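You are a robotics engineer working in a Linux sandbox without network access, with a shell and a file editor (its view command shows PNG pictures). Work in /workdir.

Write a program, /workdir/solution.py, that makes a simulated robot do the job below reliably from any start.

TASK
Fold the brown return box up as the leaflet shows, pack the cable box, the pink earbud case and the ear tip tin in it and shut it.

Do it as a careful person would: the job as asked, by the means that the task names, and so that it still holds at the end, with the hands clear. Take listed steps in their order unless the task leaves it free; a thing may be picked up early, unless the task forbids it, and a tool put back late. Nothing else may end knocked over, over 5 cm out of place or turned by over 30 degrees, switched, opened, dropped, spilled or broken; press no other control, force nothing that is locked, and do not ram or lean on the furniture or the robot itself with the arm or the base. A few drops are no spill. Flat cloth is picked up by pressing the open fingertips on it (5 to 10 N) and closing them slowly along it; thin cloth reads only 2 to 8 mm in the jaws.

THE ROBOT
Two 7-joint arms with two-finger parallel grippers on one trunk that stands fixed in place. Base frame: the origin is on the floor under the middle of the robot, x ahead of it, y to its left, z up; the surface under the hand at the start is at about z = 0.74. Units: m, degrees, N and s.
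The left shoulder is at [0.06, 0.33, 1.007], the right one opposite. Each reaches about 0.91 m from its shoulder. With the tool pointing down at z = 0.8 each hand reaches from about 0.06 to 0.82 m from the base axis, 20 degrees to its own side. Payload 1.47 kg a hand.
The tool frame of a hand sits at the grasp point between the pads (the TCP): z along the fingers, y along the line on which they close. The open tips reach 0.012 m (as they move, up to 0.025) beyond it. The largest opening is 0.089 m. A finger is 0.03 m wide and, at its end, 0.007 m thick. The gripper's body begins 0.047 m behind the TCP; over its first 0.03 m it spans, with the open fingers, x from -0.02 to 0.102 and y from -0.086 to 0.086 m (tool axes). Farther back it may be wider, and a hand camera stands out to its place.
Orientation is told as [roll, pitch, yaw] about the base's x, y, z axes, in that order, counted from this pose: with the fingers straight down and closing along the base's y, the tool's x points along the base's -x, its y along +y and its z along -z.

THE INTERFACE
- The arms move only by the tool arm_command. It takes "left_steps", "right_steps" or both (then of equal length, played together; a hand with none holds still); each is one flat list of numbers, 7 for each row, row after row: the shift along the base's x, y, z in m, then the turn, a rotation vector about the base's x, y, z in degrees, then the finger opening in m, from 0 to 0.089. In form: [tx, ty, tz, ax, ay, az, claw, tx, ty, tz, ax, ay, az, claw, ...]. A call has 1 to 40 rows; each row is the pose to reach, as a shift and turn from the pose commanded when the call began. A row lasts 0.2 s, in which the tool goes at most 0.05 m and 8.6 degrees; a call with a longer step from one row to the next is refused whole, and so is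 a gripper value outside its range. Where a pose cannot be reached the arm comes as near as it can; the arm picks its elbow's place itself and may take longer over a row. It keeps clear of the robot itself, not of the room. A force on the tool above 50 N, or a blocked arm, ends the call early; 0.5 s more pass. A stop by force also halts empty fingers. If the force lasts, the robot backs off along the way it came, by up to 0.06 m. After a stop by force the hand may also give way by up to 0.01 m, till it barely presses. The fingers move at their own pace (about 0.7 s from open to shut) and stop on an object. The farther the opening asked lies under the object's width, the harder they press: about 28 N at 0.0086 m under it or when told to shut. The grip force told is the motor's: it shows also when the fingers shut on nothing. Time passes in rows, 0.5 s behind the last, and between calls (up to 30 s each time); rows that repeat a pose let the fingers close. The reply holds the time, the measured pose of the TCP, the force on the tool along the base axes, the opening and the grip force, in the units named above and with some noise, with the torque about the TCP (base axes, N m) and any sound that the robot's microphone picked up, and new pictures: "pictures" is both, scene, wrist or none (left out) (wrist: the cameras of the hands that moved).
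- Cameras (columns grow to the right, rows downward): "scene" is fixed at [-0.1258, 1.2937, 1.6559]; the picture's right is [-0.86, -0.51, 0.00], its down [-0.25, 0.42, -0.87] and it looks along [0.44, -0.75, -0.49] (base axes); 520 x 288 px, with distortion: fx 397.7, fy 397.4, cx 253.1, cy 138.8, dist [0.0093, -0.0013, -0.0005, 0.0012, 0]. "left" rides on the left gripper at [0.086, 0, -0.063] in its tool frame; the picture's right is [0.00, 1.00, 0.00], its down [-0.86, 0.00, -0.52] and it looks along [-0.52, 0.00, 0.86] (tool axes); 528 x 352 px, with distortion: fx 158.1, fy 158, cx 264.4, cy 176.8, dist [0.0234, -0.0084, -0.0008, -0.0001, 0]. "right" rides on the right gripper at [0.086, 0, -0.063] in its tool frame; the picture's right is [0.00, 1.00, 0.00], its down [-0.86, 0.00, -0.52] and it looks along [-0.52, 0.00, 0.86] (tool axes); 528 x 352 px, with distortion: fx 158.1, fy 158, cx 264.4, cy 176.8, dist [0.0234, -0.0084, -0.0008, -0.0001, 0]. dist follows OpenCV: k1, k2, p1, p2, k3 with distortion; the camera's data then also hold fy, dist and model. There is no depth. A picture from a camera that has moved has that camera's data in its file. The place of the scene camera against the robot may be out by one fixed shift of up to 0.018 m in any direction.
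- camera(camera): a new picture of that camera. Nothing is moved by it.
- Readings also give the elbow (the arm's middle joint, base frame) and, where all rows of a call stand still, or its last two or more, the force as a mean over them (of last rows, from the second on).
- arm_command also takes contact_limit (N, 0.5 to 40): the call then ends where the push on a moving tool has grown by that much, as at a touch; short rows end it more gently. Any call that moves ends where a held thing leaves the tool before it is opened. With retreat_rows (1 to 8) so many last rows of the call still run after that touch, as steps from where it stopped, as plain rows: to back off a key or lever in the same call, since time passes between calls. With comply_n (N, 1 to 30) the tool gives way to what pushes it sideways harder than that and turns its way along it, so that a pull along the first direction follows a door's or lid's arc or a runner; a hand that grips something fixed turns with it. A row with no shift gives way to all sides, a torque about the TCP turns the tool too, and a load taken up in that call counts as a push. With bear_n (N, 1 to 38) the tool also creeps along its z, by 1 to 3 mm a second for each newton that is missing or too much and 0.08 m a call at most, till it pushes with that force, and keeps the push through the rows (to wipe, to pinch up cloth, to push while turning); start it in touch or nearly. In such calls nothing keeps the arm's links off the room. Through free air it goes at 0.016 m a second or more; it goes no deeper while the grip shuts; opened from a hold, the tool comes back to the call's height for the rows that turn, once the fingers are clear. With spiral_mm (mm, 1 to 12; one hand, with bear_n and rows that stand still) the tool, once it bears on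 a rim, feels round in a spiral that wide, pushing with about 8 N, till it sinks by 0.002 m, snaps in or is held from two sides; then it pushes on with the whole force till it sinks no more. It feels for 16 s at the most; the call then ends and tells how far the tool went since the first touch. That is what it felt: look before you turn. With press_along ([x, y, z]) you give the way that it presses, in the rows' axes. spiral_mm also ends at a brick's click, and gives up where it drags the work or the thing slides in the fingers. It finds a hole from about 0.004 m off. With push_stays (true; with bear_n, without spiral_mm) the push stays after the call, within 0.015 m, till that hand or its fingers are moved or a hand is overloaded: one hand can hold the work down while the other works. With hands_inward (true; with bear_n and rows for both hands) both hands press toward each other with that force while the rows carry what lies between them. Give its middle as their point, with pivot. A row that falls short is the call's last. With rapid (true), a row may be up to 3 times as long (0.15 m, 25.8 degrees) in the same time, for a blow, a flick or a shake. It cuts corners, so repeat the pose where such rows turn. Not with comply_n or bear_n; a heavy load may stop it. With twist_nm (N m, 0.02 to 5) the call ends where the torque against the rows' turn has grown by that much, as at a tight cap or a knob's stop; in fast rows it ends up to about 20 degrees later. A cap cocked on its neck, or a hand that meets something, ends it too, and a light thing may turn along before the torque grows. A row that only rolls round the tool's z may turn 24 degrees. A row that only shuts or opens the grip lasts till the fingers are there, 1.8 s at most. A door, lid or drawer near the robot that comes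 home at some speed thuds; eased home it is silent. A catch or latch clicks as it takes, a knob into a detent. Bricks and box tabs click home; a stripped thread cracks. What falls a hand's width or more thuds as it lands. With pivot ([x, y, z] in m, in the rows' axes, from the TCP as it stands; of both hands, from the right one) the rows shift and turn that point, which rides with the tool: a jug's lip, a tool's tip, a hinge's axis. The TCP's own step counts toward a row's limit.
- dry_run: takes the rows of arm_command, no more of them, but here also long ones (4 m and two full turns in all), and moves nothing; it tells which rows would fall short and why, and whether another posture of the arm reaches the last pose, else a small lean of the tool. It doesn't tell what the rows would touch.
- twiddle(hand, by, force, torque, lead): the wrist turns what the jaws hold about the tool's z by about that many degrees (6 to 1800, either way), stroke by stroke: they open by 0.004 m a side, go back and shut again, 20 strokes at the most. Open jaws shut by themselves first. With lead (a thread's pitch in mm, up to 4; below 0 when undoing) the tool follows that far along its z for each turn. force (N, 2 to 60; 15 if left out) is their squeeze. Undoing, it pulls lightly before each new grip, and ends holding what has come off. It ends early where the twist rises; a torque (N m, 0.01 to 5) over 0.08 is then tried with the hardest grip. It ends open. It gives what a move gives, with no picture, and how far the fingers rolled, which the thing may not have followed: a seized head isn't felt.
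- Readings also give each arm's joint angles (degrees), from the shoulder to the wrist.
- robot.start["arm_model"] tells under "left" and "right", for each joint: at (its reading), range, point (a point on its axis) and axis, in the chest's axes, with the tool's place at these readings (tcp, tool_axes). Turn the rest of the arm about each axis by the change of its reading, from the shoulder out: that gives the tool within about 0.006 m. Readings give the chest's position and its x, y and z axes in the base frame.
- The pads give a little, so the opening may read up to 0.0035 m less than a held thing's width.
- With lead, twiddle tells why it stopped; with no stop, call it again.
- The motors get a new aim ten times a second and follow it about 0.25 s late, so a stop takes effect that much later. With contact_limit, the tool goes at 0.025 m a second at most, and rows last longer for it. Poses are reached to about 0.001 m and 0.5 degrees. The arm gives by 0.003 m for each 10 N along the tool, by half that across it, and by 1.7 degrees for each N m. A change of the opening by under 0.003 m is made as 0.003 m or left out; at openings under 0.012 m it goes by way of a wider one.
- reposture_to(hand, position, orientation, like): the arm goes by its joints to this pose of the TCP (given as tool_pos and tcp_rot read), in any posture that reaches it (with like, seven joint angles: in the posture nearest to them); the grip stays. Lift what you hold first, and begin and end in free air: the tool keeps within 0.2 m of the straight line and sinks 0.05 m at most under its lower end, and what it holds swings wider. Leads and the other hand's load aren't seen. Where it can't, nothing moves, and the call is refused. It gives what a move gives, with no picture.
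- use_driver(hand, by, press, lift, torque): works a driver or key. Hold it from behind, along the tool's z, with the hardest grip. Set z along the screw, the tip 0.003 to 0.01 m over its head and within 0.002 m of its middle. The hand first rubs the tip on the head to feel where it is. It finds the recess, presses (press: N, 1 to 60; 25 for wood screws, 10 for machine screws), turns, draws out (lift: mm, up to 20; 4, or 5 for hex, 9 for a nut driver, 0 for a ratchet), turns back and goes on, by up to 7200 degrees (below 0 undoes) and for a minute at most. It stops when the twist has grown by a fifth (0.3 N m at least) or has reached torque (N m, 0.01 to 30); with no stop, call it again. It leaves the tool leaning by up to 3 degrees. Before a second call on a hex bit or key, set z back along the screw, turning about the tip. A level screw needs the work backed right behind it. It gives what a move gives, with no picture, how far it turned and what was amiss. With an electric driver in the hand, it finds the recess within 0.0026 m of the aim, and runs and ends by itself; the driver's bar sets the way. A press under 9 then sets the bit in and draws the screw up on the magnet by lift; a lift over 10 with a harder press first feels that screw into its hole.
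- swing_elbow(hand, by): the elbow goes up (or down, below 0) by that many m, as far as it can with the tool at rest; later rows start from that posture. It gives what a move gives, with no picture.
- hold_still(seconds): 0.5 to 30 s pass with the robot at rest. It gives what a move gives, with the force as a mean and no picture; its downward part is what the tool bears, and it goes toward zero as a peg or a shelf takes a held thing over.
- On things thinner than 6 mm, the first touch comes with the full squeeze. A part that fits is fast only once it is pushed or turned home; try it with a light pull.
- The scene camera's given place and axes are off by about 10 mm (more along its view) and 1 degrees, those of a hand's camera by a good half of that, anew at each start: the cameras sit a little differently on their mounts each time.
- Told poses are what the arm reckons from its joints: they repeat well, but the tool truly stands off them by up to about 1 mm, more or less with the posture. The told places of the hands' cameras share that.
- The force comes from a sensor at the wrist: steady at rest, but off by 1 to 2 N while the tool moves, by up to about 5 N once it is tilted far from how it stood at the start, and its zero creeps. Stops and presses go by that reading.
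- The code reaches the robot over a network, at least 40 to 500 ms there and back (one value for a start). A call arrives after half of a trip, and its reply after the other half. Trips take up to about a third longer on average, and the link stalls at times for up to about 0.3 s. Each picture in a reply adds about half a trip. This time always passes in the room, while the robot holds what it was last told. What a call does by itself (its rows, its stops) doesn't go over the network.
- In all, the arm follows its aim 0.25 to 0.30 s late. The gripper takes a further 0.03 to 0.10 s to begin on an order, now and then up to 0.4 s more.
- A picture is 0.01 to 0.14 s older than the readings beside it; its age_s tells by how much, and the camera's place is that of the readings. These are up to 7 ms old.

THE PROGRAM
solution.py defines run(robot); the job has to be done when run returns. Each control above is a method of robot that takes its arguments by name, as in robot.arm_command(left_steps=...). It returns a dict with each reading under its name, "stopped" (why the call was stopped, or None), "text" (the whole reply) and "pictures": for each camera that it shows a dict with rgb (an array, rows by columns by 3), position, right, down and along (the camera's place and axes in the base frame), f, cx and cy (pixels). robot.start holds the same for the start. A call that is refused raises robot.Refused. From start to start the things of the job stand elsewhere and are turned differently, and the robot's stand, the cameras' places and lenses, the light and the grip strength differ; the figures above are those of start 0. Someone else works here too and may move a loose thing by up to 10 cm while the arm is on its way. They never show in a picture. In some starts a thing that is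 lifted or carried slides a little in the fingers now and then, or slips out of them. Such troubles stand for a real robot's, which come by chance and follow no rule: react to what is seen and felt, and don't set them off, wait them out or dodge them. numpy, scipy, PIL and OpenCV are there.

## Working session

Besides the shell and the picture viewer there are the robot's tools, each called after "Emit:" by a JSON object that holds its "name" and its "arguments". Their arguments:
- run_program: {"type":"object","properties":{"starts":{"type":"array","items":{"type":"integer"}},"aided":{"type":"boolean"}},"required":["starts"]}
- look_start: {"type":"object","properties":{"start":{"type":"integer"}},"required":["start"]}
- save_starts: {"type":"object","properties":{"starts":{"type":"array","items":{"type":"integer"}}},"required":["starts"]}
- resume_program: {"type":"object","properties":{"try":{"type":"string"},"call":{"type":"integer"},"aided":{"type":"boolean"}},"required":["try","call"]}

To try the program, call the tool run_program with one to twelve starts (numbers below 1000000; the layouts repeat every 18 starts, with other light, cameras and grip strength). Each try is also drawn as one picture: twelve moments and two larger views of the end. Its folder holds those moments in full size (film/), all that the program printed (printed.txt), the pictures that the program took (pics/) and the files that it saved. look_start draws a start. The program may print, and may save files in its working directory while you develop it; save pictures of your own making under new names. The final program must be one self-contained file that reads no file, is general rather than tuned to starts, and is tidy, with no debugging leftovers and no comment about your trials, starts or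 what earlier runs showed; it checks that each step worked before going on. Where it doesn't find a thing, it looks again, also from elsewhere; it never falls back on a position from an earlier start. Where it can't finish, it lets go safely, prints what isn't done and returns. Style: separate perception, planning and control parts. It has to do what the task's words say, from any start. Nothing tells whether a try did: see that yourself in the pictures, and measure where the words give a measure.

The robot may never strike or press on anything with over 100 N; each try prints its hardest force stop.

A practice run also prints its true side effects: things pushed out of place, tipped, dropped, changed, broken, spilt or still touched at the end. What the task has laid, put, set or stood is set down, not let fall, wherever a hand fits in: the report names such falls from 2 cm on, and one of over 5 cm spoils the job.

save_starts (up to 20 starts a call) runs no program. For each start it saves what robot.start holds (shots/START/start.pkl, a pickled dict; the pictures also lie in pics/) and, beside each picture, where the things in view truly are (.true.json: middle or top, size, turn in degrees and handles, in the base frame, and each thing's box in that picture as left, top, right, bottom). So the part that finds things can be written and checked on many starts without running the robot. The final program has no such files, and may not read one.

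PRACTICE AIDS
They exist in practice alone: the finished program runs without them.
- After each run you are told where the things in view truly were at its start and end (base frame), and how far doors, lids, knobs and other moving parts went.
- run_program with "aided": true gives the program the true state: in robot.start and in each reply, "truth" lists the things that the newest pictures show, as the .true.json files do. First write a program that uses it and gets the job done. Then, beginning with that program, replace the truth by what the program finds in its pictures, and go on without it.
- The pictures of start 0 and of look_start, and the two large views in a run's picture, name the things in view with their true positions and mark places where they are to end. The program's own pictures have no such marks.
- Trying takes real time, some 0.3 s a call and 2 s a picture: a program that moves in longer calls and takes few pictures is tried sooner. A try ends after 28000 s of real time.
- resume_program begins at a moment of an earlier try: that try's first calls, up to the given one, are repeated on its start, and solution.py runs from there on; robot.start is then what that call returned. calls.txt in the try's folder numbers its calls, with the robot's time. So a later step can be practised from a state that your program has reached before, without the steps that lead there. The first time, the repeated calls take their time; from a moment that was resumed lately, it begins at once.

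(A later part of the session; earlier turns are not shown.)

```bash
cd /workdir && wc -l src/*.py && cat build.py
```

```text
  267 src/a_geometry.py
  415 src/b_perception.py
  460 src/c_planning.py
  153 src/d_control.py
  603 src/e_job.py
  116 src/z_debug.py
 2014 total
"build.py final | build.py [last=99 tries=4 pics=a,b fine=who]   (a resumed run finds its state file by itself)"
import sys
src=''.join(open(f'/workdir/src/{n}.py').read() for n in ('a_geometry','b_perception','c_planning','d_control','e_job'))
if sys.argv[1:]!=['final']:
    o=dict(a.split('=') for a in sys.argv[1:]); L=lambda k:[p for p in o.get(k,'').split(',') if p]
    src+=open('/workdir/src/z_debug.py').read()+f"\nLAST={o.get('last',99)}; TRIES={o.get('tries',4)}; PICS={L('pics')}; FINE={L('fine')}\n"
    if 'hook' in o: src+=open(o['hook']).read()
open('/workdir/solution.py','w').write(src); compile(src,'solution.py','exec')
```

```bash
cd /workdir && cat src/a_geometry.py src/c_planning.py
```

```text
"""Fold the return box as the leaflet shows, pack three things in it and shut it.

Lengths are in mm and angles in degrees.  Places are in the base axes with z = 0 on the desk,
or in the box's own axes: u from the front wall to the lid, v to the left of that, z up.
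The file has five parts: geometry, perception, planning, control and the job itself.
"""
import re
from dataclasses import dataclass, field, replace
from functools import partial

import cv2
import numpy as np
from scipy.optimize import least_squares
from scipy.spatial import cKDTree
from scipy.spatial.transform import Rotation


# ======================================================================================
# Geometry: poses, the hands, the box and the things to pack
# ======================================================================================

DESK = np.array([0.0, 0.0, 740.0])
X, Y, Z = np.eye(3)
FINGERS_DOWN = np.diag([-1.0, 1.0, -1.0])
HANDS = ("left", "right")
SIGN = {"left": 1, "right": -1}
OTHER = {"left": "right", "right": "left"}
WIDE = 89.0


class Trouble(Exception):
    """A step did not work."""


def sin(angle):
    return np.sin(np.radians(angle))


def cos(angle):
    return np.cos(np.radians(angle))


def wrap(angle, middle=0.0, period=360.0):
    return (angle - middle + period / 2) % period - period / 2 + middle


def unit(vector):
    return np.asarray(vector, float) / np.linalg.norm(vector)


def spin(axis, angle):
    return Rotation.from_rotvec(unit(axis) * angle, degrees=True).as_matrix()


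def angle_between(first, second):
    return np.degrees(Rotation.from_matrix(second @ first.T).magnitude())


def facing(yaw, lean=0.0, toward=X):
    """Tool axes at this yaw, with the top of the tool leaning toward a level direction."""
    return spin(np.cross(Z, toward), lean) @ spin(Z, yaw) @ FINGERS_DOWN


def finger_reach(opening):
    """How far the fingertips stand beyond the TCP."""
    return np.sqrt(55.0 ** 2 - (opening / 2 - 9.0) ** 2) - 30.04


@dataclass(frozen=True)
class Pose:
    """Place of the TCP, axes of the tool and opening of the fingers."""
    p: np.ndarray
    axes: np.ndarray
    opening: float

    def __add__(self, shift):
        return replace(self, p=self.p + shift)

    def __sub__(self, shift):
        return replace(self, p=self.p - shift)

    def opened(self, opening):
        return replace(self, opening=opening)

    def turned(self, rotation, about):
        return Pose(about + rotation @ (self.p - about), rotation @ self.axes, self.opening)

    def toward(self, goal, share):
        turn = Rotation.from_matrix(goal.axes @ self.axes.T).as_rotvec() * share
        return Pose(self.p + (goal.p - self.p) * share,
                    Rotation.from_rotvec(turn).as_matrix() @ self.axes,
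                    self.opening + (goal.opening - self.opening) * share)

    def yaw(self):
        """The turn about the upright that is left once the lean is taken out."""
        m = self.axes @ FINGERS_DOWN
        return np.degrees(np.arctan2(m[1, 0] - m[0, 1], m[0, 0] + m[1, 1]))


def tips_at(point, axes, opening=0.0, x=0.0, y=0.0):
    """The pose that puts the spot (x, y) of the plane of the fingertips at a point."""
    return Pose(np.asarray(point, float) - axes @ [x, y, finger_reach(opening)], axes, opening)


def pad_at(point, side, axes, opening):
    """The pose that puts the tip of the pad of the finger on that side at a point."""
    return tips_at(point, axes, opening, y=np.sign(axes[:, 1] @ side) * opening / 2)


def shoulder(hand):
    return np.array([60.0, 330.0 * SIGN[hand], 1007.0]) - DESK


def wrist(pose):
    return pose.p - 246.0 * pose.axes[:, 2]


def hand_balls(pose, camera=True):
    """Balls (x, y, z, radius) that cover a hand."""
    half, tip = pose.opening / 2, finger_reach(pose.opening)
    elbow_y, elbow_z = (np.interp(pose.opening, [0, 44, WIDE], row) for row in ([41, 61, 76], [-44, -56, -75]))
    balls = [(4, 0, -165, 45), (0, 0, -210, 50), (-40, 0, -90, 26)]
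    for side in (1, -1):
        balls += [(x, side * (half + 6), tip - back, 9) for x in (-7, 7) for back in (7, 20, 33)]
        balls += [(0, side * (half + 10), tip - 46, 14), (0, side * (half + 22), tip - 64, 15),
                  (0, side * elbow_y, elbow_z, 15), (0, side * 27, -72, 30), (0, side * 22, -118, 36)]
    if camera:
        balls += [(90, 0, -82, 27), (55, 0, -100, 20)]
    balls = np.array(balls, float)
    return np.c_[pose.p + balls[:, :3] @ pose.axes.T, balls[:, 3]]


CARD = 3.0


def _mirrored(half):
    return half + [(u, -v) for u, v in reversed(half)]


def _panels():
    """name: (parent, point on the hinge, way from the hinge to the free edge, flat outline)"""
    panels = {
        "floor": (None, (0, 0), X, _mirrored([(-61.5, 91.5), (61.6, 91.5)])),
        "front wall": ("floor", (-61.5, 0), -X, _mirrored([(-61.5, 93), (-111.5, 93)])),
        "wall top": ("front wall", (-111.5, 0), -X, _mirrored([(-111.5, 89), (-118.4, 89)])),
        "inner wall": ("wall top", (-118.4, 0), -X, _mirrored([(-118.4, 88.7), (-164.8, 86)])),
        "back wall": ("floor", (61.6, 0), X, _mirrored([(61.6, 91.5), (111.6, 91.5)])),
        "lid": ("back wall", (111.6, 0), X, _mirrored([(111.6, 86.9), (224.6, 86.9)])),
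        "flap": ("lid", (224.6, 0), X, _mirrored([(224.6, 82.5), (267.8, 71.3)])),
    }
    wing = [(119.3, 86.9), (120.9, 94.8), (127, 103.8), (135.9, 112), (148.7, 120.5),
            (166, 129.3), (203.3, 129.3), (219.8, 86.9)]
    ear = [(58.3, 94.7), (116.6, 94.7), (116.6, 129.7), (96.8, 139.7), (58.3, 139.7)]
    side = [(-58.3, 91.5), (58.3, 91.5), (58.3, 141.8), (-58.3, 141.8)]
    tab = [(-164.8, 35), (-167.7, 37), (-167.7, 66), (-164.8, 68)]
    for name, s in SIGN.items():
        panels[f"{name} tab"] = ("inner wall", (-164.8, 0), -X, [(u, s * v) for u, v in tab])
        panels[f"{name} wing"] = ("lid", (187, s * 86.9), s * Y, [(u, s * v) for u, v in wing])
        panels[f"{name} side"] = ("floor", (0, s * 91.5), s * Y, [(u, s * v) for u, v in side])
        for end, e in (("front", -1), ("back", 1)):
            panels[f"{name} {end} ear"] = (f"{name} side", (e * 58.3, 0), e * X,
                                           [(e * u, s * v) for u, v in ear])
    return panels


PANELS = _panels()
BACK_HINGE = np.array([61.6, 0.0, CARD / 2])


@dataclass(frozen=True)
class Box:
    """Where the box lies and how far its panels are folded.

    The fold named "tipped" is the angle by which the tray is tipped back while the lid lies still."""
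    x: float
    y: float
    yaw: float
    folds: dict = field(default_factory=dict)

    @property
    def origin(self):
        return np.array([self.x, self.y, 0.0])

    @property
    def axes(self):
        c, s = cos(self.yaw), sin(self.yaw)
        return np.array([[c, -s, 0], [s, c, 0], [0, 0, 1.0]])

    def point(self, local):
        return self.origin + np.asarray(local, float) @ self.axes.T

    def local(self, point):
        return (np.asarray(point, float) - self.origin) @ self.axes

    def pose(self, local):
        return Pose(self.point(local.p), self.axes @ local.axes, local.opening)

    def fold(self, name):
        return self.folds.get(name, 0.0)

    def folded(self, folds):
        return replace(self, folds={**self.folds, **folds})

    def moved(self, dx, dy, turn=0.0):
        return replace(self, x=self.x + dx, y=self.y + dy, yaw=self.yaw + turn)

    def offset(self, other):
        """How far apart the two are, at the worse end of the blank."""
        ends = [[-165, 0, 0], [225, 0, 0]]
        return np.linalg.norm(self.point(ends) - other.point(ends), axis=1).max()

    def faces(self):
        """name: the corners of that panel's two faces, shaped (2, corners, 3)"""
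        rotation = spin(Y, self.fold("tipped"))
        frames = {None: (self.axes @ rotation, self.point(BACK_HINGE - rotation @ BACK_HINGE))}
        faces = {}
        for name, (parent, hinge, way, outline) in PANELS.items():
            axes, origin = frames[parent]
            angle = self.fold(name) + (self.fold("tipped") if name == "back wall" else 0)
            if angle:
                rotation = spin(np.cross(way, Z), angle)
                pivot = np.array([*hinge, CARD / 2])
                axes, origin = axes @ rotation, origin + axes @ (pivot - rotation @ pivot)
            frames[name] = axes, origin
            corners = np.array([[(u, v, z) for u, v in outline] for z in (0.0, CARD)])
            faces[name] = origin + corners @ axes.T
        return faces


@dataclass(frozen=True)
class Thing:
    """A thing to pack: its size, how round its corners are and where it lies."""
    name: str
    length: float
    width: float
    height: float
    corner: float
    x: float = 0.0
    y: float = 0.0
    yaw: float = 0.0

    @property
    def foot(self):
        return np.array([self.x, self.y, 0.0])

    @property
    def round(self):
        return self.length == self.width

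    def at(self, x, y, yaw):
        return replace(self, x=x, y=y, yaw=yaw)

    def hull(self):
        """Points on the surface, enough to give the outline from any side."""
        around = np.arange(7.5, 360, 15)
        ring = np.c_[cos(around), sin(around), 0 * around]
        core = np.sign(ring) * [self.length / 2 - self.corner, self.width / 2 - self.corner, 0]
        bevel = 1.0 if self.round else self.height / 4
        levels = [(0, bevel), (bevel, 0), (self.height - bevel, 0), (self.height, bevel)]
        points = np.vstack([core + ring * max(self.corner - inset, 0) + z * Z for z, inset in levels])
        return self.foot + points @ spin(Z, self.yaw).T


CABLE_BOX = Thing("cable box", 56, 40, 18, 0)
EARBUD_CASE = Thing("earbud case", 58, 44, 23, 15)
TIN = Thing("ear tip tin", 39, 39, 17, 19.5)
THINGS = (EARBUD_CASE, TIN, CABLE_BOX)


# ======================================================================================
# Planning: ways for the hands, and places for the box and the things
# ======================================================================================

def hover(u, v, yaw, height=150.0, opening=WIDE):
    return tips_at([u, v, height], facing(yaw), opening)


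def home(hand, *busy):
    """A place to wait, well to the hand's own side of some values of y."""
    return hover(430, SIGN[hand] * np.clip(max(SIGN[hand] * y for y in busy) + 290, 200, 460), 180, 180)


def stretch(hand, pose):
    return np.linalg.norm(wrist(pose) - shoulder(hand))


def within_reach(hand, poses):
    return all(stretch(hand, pose) < 690 and wrist(pose)[0] > 250 for pose in poses)


def hand_yaw(hand, pose):
    """The yaw, counted within the range that the last joint of this arm covers."""
    return wrap(pose.yaw(), 150 * SIGN[hand])


def transit(hand, start, goal, height):
    """Up to a height, across, and down, turning the way that the wrist allows."""
    yaws = np.array([hand_yaw(hand, pose) for pose in (start, goal)])
    leans = np.array([Rotation.from_matrix(pose.axes @ facing(yaw).T).as_rotvec()
                      for pose, yaw in zip((start, goal), yaws)])
    first, last = (pose + max(height - pose.p[2], 0) * Z for pose in (start, goal))
    path = [first]
    for share in np.linspace(0, 1, int(np.ptp(yaws) // 23) + 2)[1:]:
        blend = np.array([1 - share, share])
        axes = Rotation.from_rotvec(blend @ leans).as_matrix() @ facing(blend @ yaws)
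        path.append(replace(first.toward(last, share), axes=axes))
    return path + [goal]


def cut_into_rows(paths, pace, turn):
    """Paths of one or two hands, played together, in steps no longer than pace and turn."""
    count = max(len(path) for path in paths.values())
    paths = {hand: path + path[-1:] * (count - len(path)) for hand, path in paths.items()}
    rows = []
    for k in range(count - 1):
        legs = {hand: path[k:k + 2] for hand, path in paths.items()}
        parts = max(max(np.linalg.norm(b.p - a.p) / pace, angle_between(a.axes, b.axes) / turn,
                        abs(b.opening - a.opening) / 30) for a, b in legs.values())
        for share in np.linspace(0, 1, max(int(np.ceil(parts - 1e-6)), 1) + 1)[1:]:
            rows.append({hand: a.toward(b, share) for hand, (a, b) in legs.items()})
    return rows


def outward(hand, point):
    """The level way from the shoulder to a point, and how far that is."""
    offset = (point - shoulder(hand)) * [1, 1, 0]
    return unit(offset), np.linalg.norm(offset)


def give(hand, box, point):
    """How far the fingertips give at a point of the box, in mm per N and the box's axes."""
    way, distance = outward(hand, box.point(point))
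    way = way @ box.axes
    return (np.diag([0.7, 0.7, np.interp(distance, [300, 600], [0.37, 0.72])])
            + 0.28 * (np.outer(way, Z) + np.outer(Z, way)))


def holder(u, v, yaw, lean, toward):
    """Shut fingers that stand on the card and lean away from the other hand."""
    axes = facing(yaw, lean, toward)
    return tips_at([u, v, CARD + 0.3 + abs(axes[2, :2]) @ [15, 7]], axes)


def side_holder(hand, box):
    """Where this hand holds the blank down while the other one raises a side."""
    s = SIGN[hand]
    pose = holder(0, 40 * s, 180 + 45 * s, 20, cos(60) * X + sin(60) * s * Y)
    if within_reach(hand, [box.pose(pose)]):
        return pose
    own_end = np.sign(s * sin(box.yaw))
    return holder(50 * own_end, 20 * s, -90 * s, 38, own_end * X)


def end_holder(hand):
    """Where this hand holds the floor down while the other one works at the other end."""
    return holder(-35 * SIGN[hand], 0, -90, 30, -SIGN[hand] * X)


LID_HOLDER = holder(133, 0, -90, 24, -X)


def way_down(hold, box):
    """To just above a holder's pose; if the lid stands up, on the arc that takes it down along."""
    if box.fold("back wall") < 10:
        return [hold + 22 * Z]
    return [hold + 66 * ((cos(angle) - 1) * X + sin(angle) * Z) for angle in (65, 50, 35, 20, 8)]


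@dataclass(frozen=True)
class Crease:
    """A panel that lies flat on the desk, and the ways of the finger that folds it up.

    The pad of one finger presses on the panel's cut edge and curls it up.  That leaves the
    edge in the air, so the finger, leaning outward by `heel`, gets under it and folds the panel over.
    With a slant the hand leans along the crease as it comes over, away from the other hand."""
    hinge: np.ndarray
    way: np.ndarray
    length: float
    yaw: float
    slant: float = 0.0
    heel: float = 22.0

    OPENING = 44.0
    LEAN = 5.6
    PUSH = 10.5

    def pad(self, radius, angle, lean, opening=OPENING, rise=0.0):
        slant = self.slant * np.clip((angle - 60) / 60, 0, 1)
        point = self.hinge + radius * (cos(angle) * self.way + sin(angle) * Z) + (rise + 15 * sin(slant)) * Z
        return pad_at(point, self.way, spin(Y, slant) @ facing(self.yaw, lean, self.way), opening)

    def shifted(self, shift):
        return replace(self, hinge=self.hinge + shift)

    def at_edge(self, gap):
        return self.pad(self.length + gap, 0, self.LEAN)

    def curl(self, compliance, top):
< truncated lines 399-414 >
...ef hook(self):
        return [self.pad(self.length - 5, 0, self.heel, rise=3),
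                *(self.pad(self.length - 6, angle, self.heel) for angle in (15, 30, 45))]

    def fold_over(self, top, lean):
        """On to an angle well past the one wanted, since the card springs back."""
        return [self.pad(self.length - 9, angle, np.interp(angle, [60, top], [self.heel, lean]),
                         np.interp(angle, [60, 0.9 * top], [self.OPENING, 22]),
                         np.interp(angle, [60, 130, 170], [0, 1.5, 4]))
                for angle in np.linspace(60, top, 8)]

    def leave(self, top, lean, spread):
        """Back and away.  With `spread` the other finger leaves the panel leaning outward a little."""
        heel = self.heel - 2
        back = self.fold_over(top, lean)[-2:2:-1] + [self.pad(self.length - 6, 80, heel, 40)]
        back.append(self.pad(self.length - 6, 45, heel, 29) if spread else self.pad(self.length, 60, heel, 50))
        return back + [self.pad(self.length + 8, 45, heel, 60, rise) for rise in (0, 60)]


SIDES = {name: Crease(91.5 * s * Y, s * Y, 50.3, 180) for name, s in SIGN.items()}
WINGS = {"left": Crease(187 * X + 86.9 * Y, Y, 42.4, 180, slant=14),
         "right": Crease(187 * X - 86.9 * Y, -Y, 42.4, 180, slant=14, heel=15)}
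FLAP = Crease(224.6 * X, X, 43.2, -90)
INNER_WALL = Crease(-111.5 * X, -X, 53.3, -90)


def side_grip(lean, opening):
    """The jaws astride the raised right side, leaning outward with it."""
    axes = facing(180, lean, -Y)
    return tips_at(SIDES["right"].hinge + CARD / 2 * Z - 24 * axes[:, 2], axes, 4).opened(opening)


def ear_sweep(side, end):
    """Shut fingers swing an ear (end: -1 front, 1 back) from outside the box far into it.

    They lean so that only their tips touch: a push higher up would tilt the side and jam the ear."""
    axes = facing(-90, 20, end * X)

    def peg(angle, radius=42.0):
        clear = CARD / 2 + 7 * abs(sin(angle)) + 15 * abs(cos(angle))
        out, inward = radius * cos(angle) + clear * sin(angle), radius * sin(angle) - clear * cos(angle)
        return tips_at([end * (58.3 + out), SIGN[side] * (93 - inward), np.interp(angle, [60, 100], [9, 12])], axes)

    start = tips_at([end * 88, SIGN[side] * 172, 9], axes)
    sweep = [start + 65 * Z, start] + [peg(angle) for angle in range(-40, 161, 20)]
    return sweep, [peg(140), peg(120), peg(100), peg(80), peg(70), peg(70) + 65 * Z]


def side_nudge(side):
    """Shut fingers push a side from outside until it stands upright."""
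    return [tips_at([-20, SIGN[side] * (v + 15), z], facing(-90))
            for v, z in ((125, 75), (125, 36), (100, 36), (89.5, 36))]


def front_wall_lift(crease):
    """From under the curled edge of the inner wall until the front wall stands, and away."""
    wall = replace(crease, hinge=crease.hinge + 50 * X)
    hook = [wall.pad(111, 2, 22, WIDE)] + [wall.pad(r, a, 22, WIDE) for r, a in ((98.5, 2), (98, 10), (97, 20))]
    lift = ((96, 32, 22, 89), (94, 45, 22, 89), (85, 52, 22, 70), (70, 55, 22, 55), (52, 60, 22, 50),
            (43, 75, 18, 50), (42, 90, 10, 50))
    away = ((43, 70, 15, 60), (55, 45, 22, 80), (70, 35, 22, 89), (70, 35, 22, 89, 75))
    return hook, [wall.pad(*row) for row in lift], [wall.pad(*row) for row in away]


def inner_wall_roll(bent):
    """Push the walls up and over, then wipe the inner wall down close to its creases.

    A wall that is `bent` already is pushed low down, with the other finger out of its way."""
    def finger(side, u, z, lean, opening):
        return pad_at([u, 0, z], side * X, facing(-90, lean, -X), opening)

    if bent:
        over = [finger(-1, u, z, 22, WIDE) for u, z in ((-135, 100), (-135, 24), (-108, 30), (-85, 38), (-66, 43))]
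    else:
        over = [finger(1, *row) for row in (
            (-158, 120, 35, 0), (-158, 58, 35, 0), (-120, 60, 35, 0), (-95, 72, 32, 0), (-75, 82, 28, 0),
            (-55, 85, 24, 0), (-42, 83, 22, 0), (-36, 78, 22, 20), (-38, 68, 22, 50))]
    down = [finger(1, u, z, lean, (u + 63.5 + slack) / cos(lean)) for u, z, lean, slack in (
        (-40, 54, 22, 6), (-40, 47, 20, 0), (-40, 38, 16, 0), (-38, 27, 10, 0), (-36.3, 16, 4, 0))]
    return over[:2], over[2:] + down


def wall_pinch(opening, height):
    """One pad stays against the front wall while the other closes on the inner wall."""
    return pad_at([-63.5, 0, height], -X, facing(-90), max(opening, 9)).opened(opening)


def wall_grip(height, tipped, opening):
    """The jaws astride the finished front wall, with the tray tipped about its back crease."""
    return tips_at([-58.4, 0, height], facing(-90), 9).opened(opening).turned(spin(Y, tipped), BACK_HINGE)


def lid_pusher(u, z, lean=33.0, opening=60.0):
    """The right hand, with the outer corner of its leading fingertip at (u, z)."""
    return pad_at([u + 6.3 * cos(lean), 0, z - 6.3 * sin(lean)], -X, facing(-90, lean, X), opening)


def under_lid(angle):
    """The back of that finger under the far edge of the open lid."""
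    return lid_pusher(63.6 + 163 * cos(angle), 163 * sin(angle) - np.interp(angle, [36, 45, 85], [20, 22, 34]))


def on_lid(gape, lean=33.0):
    """That fingertip on the lid, while the other finger keeps the back wall from giving way."""
    off = max(0, 6.3 * sin(lean - gape))
    u, z = 61.6 - 76 * cos(gape) + off * sin(gape), 51.5 + 76 * sin(gape) + off * cos(gape)
    return lid_pusher(u, z, lean, 86 if gape > 20 else min(86, (64 - u) / cos(lean) - 6.3))


def front_pusher(u, z, lean=33.0, x=-15.0):
    """The shut left hand, with the upper edge of its fingertips at (u, z)."""
    return tips_at([u, 0, z], facing(0, lean, -X), x=x)


def on_flap(gape, fold, radius=33.0):
    return front_pusher(61.6 - 113 * cos(gape) - radius * cos(fold - gape),
                        51.5 + 113 * sin(gape) - radius * sin(fold - gape))


def areas(box, rectangles):
    """Outlines on the desk of rectangles (from u, to u, half width) about the box's middle line."""
    return [box.point([(u, v, 0) for u in (low, high) for v in (-half, half)]) for low, high, half in rectangles]


BLANK = ((-170, -116, 92), (-120, 222, 145), (222, 272, 86))
SIDE_WORK = ((-25, 25, 185),)
SITE_WORK = ((-170, 120, 145), (-212, -160, 25), (-110, 110, 192), (60, 280, 135), (162, 212, 172),
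             (260, 310, 25))


def choose_site(desk):
    """Where to fold the box: crosswise, front wall to the left, in reach of both hands."""
    def cost(site):
        left_end = desk.room(site.point([(-170, -95, 0), (-170, 95, 0), (-212, 0, 0)])).min()
        far_side = desk.room(site.point([(u, 187, 0) for u in (-90, 0, 90)])).min()
        flap_edge = desk.room(site.point([(274, 0, 0)]))[0]
        return (abs(site.x - 505) / 2 + abs(site.y - 25) + 10 * max(25 - left_end, 0) + 5 * max(28 - far_side, 0)
                + 5 * max(14 - flap_edge, 0))

    nearest = max(desk.front + 165, 475)
    return min((Box(nearest + dx, y, -90) for dx in range(0, 35, 5) for y in range(-50, 75, 5)), key=cost)


def choose_side_place(box, site):
    """Where to raise the left side: where the blank lies, if the hands can do it there."""
    crease = SIDES["left"]
    work = [box.pose(pose) for pose in crease.let_go() + crease.fold_over(165, 12)]
    return box if within_reach("left", work) else site.moved(-15, 0, 30)


def box_way(start, goal):
    """Places of the box on its way; it keeps off whatever stands behind its two ends."""
    def far_end(box):
        return np.vstack(areas(box, BLANK))[:, 0].max()

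    limit = max(far_end(start), far_end(goal))
    shift = np.array([goal.x - start.x, goal.y - start.y, wrap(goal.yaw - start.yaw)])
    places = [start.moved(*shift * [1 - (1 - share) ** 2, 1 - (1 - share) ** 2, share])
              for share in np.linspace(0, 1, 21)]
    return [place.moved(min(limit - far_end(place), 0), 0) for place in places]


def nearest_place(places, grip, hand_pose):
    """The place of a carried box that agrees best with where the hand is."""
    return min(places, key=lambda place: np.linalg.norm(place.pose(grip).p - hand_pose.p)
               + 2 * angle_between(place.pose(grip).axes, hand_pose.axes))


def keep_free(box, site, sides_done):
    """How far each cell of the desk lies from where the blank or a finger has yet to go."""
    outlines = areas(site, SITE_WORK)
    stops = [box, site]
    if not sides_done:
        stops.insert(1, choose_side_place(box, site))
        outlines += areas(stops[0], SIDE_WORK) + areas(stops[1], SIDE_WORK)
    for start, goal in zip(stops, stops[1:]):
        outlines += [outline for place in box_way(start, goal) for outline in areas(place, BLANK)]
    return DESK_GRID.distance(DESK_GRID.cover(outlines))


def nearer_hand(point):
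    return "left" if point[1] > 0 else "right"


def in_plain_reach(hand, point):
    """Whether a hand can take a thing from there with its fingers straight down."""
    return outward(hand, point)[1] < 680


def choose_parking(hands, thing, others, desk, free):
    """The nearest spot on the bare desk at which a thing is out of the way, and the hand that reaches it."""
    points = DESK_GRID.points
    radius = np.linalg.norm(thing.hull() - thing.foot, axis=1).max()
    shortfalls = [10 * (radius + 12 - free), radius + 32 - desk.to_unsafe, 290 - points[..., 0],
                  (90 - desk.to_clutter) / 30]
    shortfalls += [85 - np.linalg.norm(points - other.foot, axis=-1) for other in others]
    cost = np.linalg.norm(points - thing.foot, axis=-1) + 80 * sum(np.maximum(s, 0) for s in shortfalls)
    costs = []
    for hand in hands:
        distance = np.linalg.norm(points - shoulder(hand) * [1, 1, 0], axis=-1)
        costs.append(cost + 200 * np.maximum(abs(distance - 450) - 190, 0) + outward(hand, thing.foot)[1] / 2)
    which, *cell = np.unravel_index(np.argmin(costs), np.shape(costs))
    return hands[which], points[tuple(cell)]


class Obstacles:
    """The raised panels of the box, some of the things, and what else stands on the desk."""

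    def __init__(self, desk, box, things):
        points = [thing.hull() for thing in things]
        for face in box.faces().values():
            rim = np.linspace(face[0], np.roll(face[0], 1, axis=0), 14).reshape(-1, 3)
            points.append(np.linspace(rim, rim.mean(0), 6).reshape(-1, 3))
        points = np.vstack(points + [[(0, 0, 999)]])
        self.desk, self.tree = desk, cKDTree(points[points[:, 2] > 2 * CARD])

    def gap(self, poses):
        """How near a hand in these poses comes to the box and the things."""
        balls = np.vstack([hand_balls(pose) for pose in poses])
        return (self.tree.query(balls[:, :3])[0] - balls[:, 3]).min()

    def merit(self, poses):
        """The higher, the farther a hand in these poses stays from all of it."""
        balls = np.vstack([hand_balls(pose) for pose in poses])
        room = (self.desk.room(balls[:, :3]) + 0.45 * balls[:, 2] - 1.1 * balls[:, 3]).min()
        return min(self.gap(poses), 12) + min(room, 40) / 2


def wrist_strain(hand, pose):
    return abs(hand_yaw(hand, pose) - 160 * SIGN[hand])


def grip_on(foot, yaw, span, opening, lean=0.0):
    """The jaws across a thing that stands at foot; they may lean about the line on which they close."""
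    return tips_at(foot + (5.5 + 8 * abs(sin(lean))) * Z, facing(yaw) @ spin(Y, lean), span).opened(opening)


def choose_grip(hand, thing, spans, leans, obstacles):
    """The open jaws across a thing, turned so that they have most room.  Gives the span between them too."""
    def turns(span):
        return range(0, 360, 30) if thing.round else (0, 180) if span == thing.width else (90, 270)

    def merit(option):
        grip, span = option
        return (obstacles.merit([grip, grip + 40 * Z]) + (grip.opening - span) / 2 * (obstacles.gap([grip]) > 2)
                - wrist_strain(hand, grip) / 30 - max(stretch(hand, grip + 170 * Z) - 690, 0))

    return max(((grip_on(thing.foot, thing.yaw + turn, span, span + play, lean), span)
                for span in spans for turn in turns(span) for lean in leans for play in (22, 10)), key=merit)


CARRY_HEIGHT = 32.0


def way_across(hand, grip, there, obstacles):
    """Straight from one place on the desk to another, as low as the box allows."""
    for height in (CARRY_HEIGHT, 80, 170):
        way = [grip + height * Z, there + height * Z]
        if obstacles.gap([row[hand] for row in cut_into_rows({hand: way}, 20, 30)]) > 18:
            break
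    return way + [there + CARRY_HEIGHT * Z]


# For each thing: its place in the tray (u, v), and whether the jaws shut along u or along v.
PACKING = {CABLE_BOX.name: (4, 54, "u"), EARBUD_CASE.name: (4, -3, "v"), TIN.name: (2, -54, "u")}


def packing_span(thing):
    return thing.length if PACKING[thing.name][2] == "u" else thing.width


def lies_packed(thing, box):
    """Whether a thing lies in the tray and leaves room for the wings and the flap."""
    u, v, _ = box.local(thing.hull()).T
    return u.min() > -45 and u.max() < 58 and abs(v).max() < 81


def can_grip(thing, span, obstacles):
    grip, _ = choose_grip(nearer_hand(thing.foot), thing, [span], [0], obstacles)
    return obstacles.gap([grip]) > -2


def way_into_tray(hand, thing, grip, box, obstacles):
    """Low over the desk and round the raised lid, then over the rim to the thing's place.

    Gives the way and the pose in which the thing stands on the tray's floor."""
    span, (slot_u, slot_v, along) = packing_span(thing), PACKING[thing.name]
    slots = [box.pose(grip_on(np.array([slot_u, slot_v, CARD]), yaw, span, grip.opening))
             for yaw in ((90, -90) if along == "u" else (0, 180))]
    u, v, _ = box.local(thing.foot)
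    routes = [[(u, v), (np.clip(u, -110, 0), np.clip(v, -140, 140))]]
    if abs(u) < 60 and abs(v) < 90:
        routes = [[(u, v)]]
    elif u > 20:
        routes = [[(u, v), (u, side * lane), (50, side * lane), (10, side * 140)]
                  for side in (1, -1) for lane in (160, 180, 200, 220)]

    def way(route, slot, turn_at):
        stops = [replace(grip if k <= turn_at else slot, p=box.point([*spot, grip.p[2] + CARRY_HEIGHT]))
                 for k, spot in enumerate(route)]
        turn = transit(hand, stops[turn_at], replace(stops[turn_at], axes=slot.axes), 0)
        over = slot + 58 * Z
        return stops[:turn_at] + turn + stops[turn_at + 1:] + [replace(over, p=np.r_[stops[-1].p[:2], over.p[2]]), over]

    def merit(option):
        path, slot = option
        poses = [row[hand] for row in cut_into_rows({hand: path}, 30, 30)]
        overhang = max(obstacles.desk.front + 35 - min(pose.p[0] for pose in poses), 0)
        overreach = max(max(stretch(hand, pose) for pose in poses) - 675, 0)
        return (obstacles.merit(poses) - overhang / 4 - overreach - len(poses) / 4
                - wrist_strain(hand, slot) / 30)

    return max(((way(route, slot, turn_at), slot) for route in routes for slot in slots
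                for turn_at in {0, len(route) - 1}), key=merit)
```

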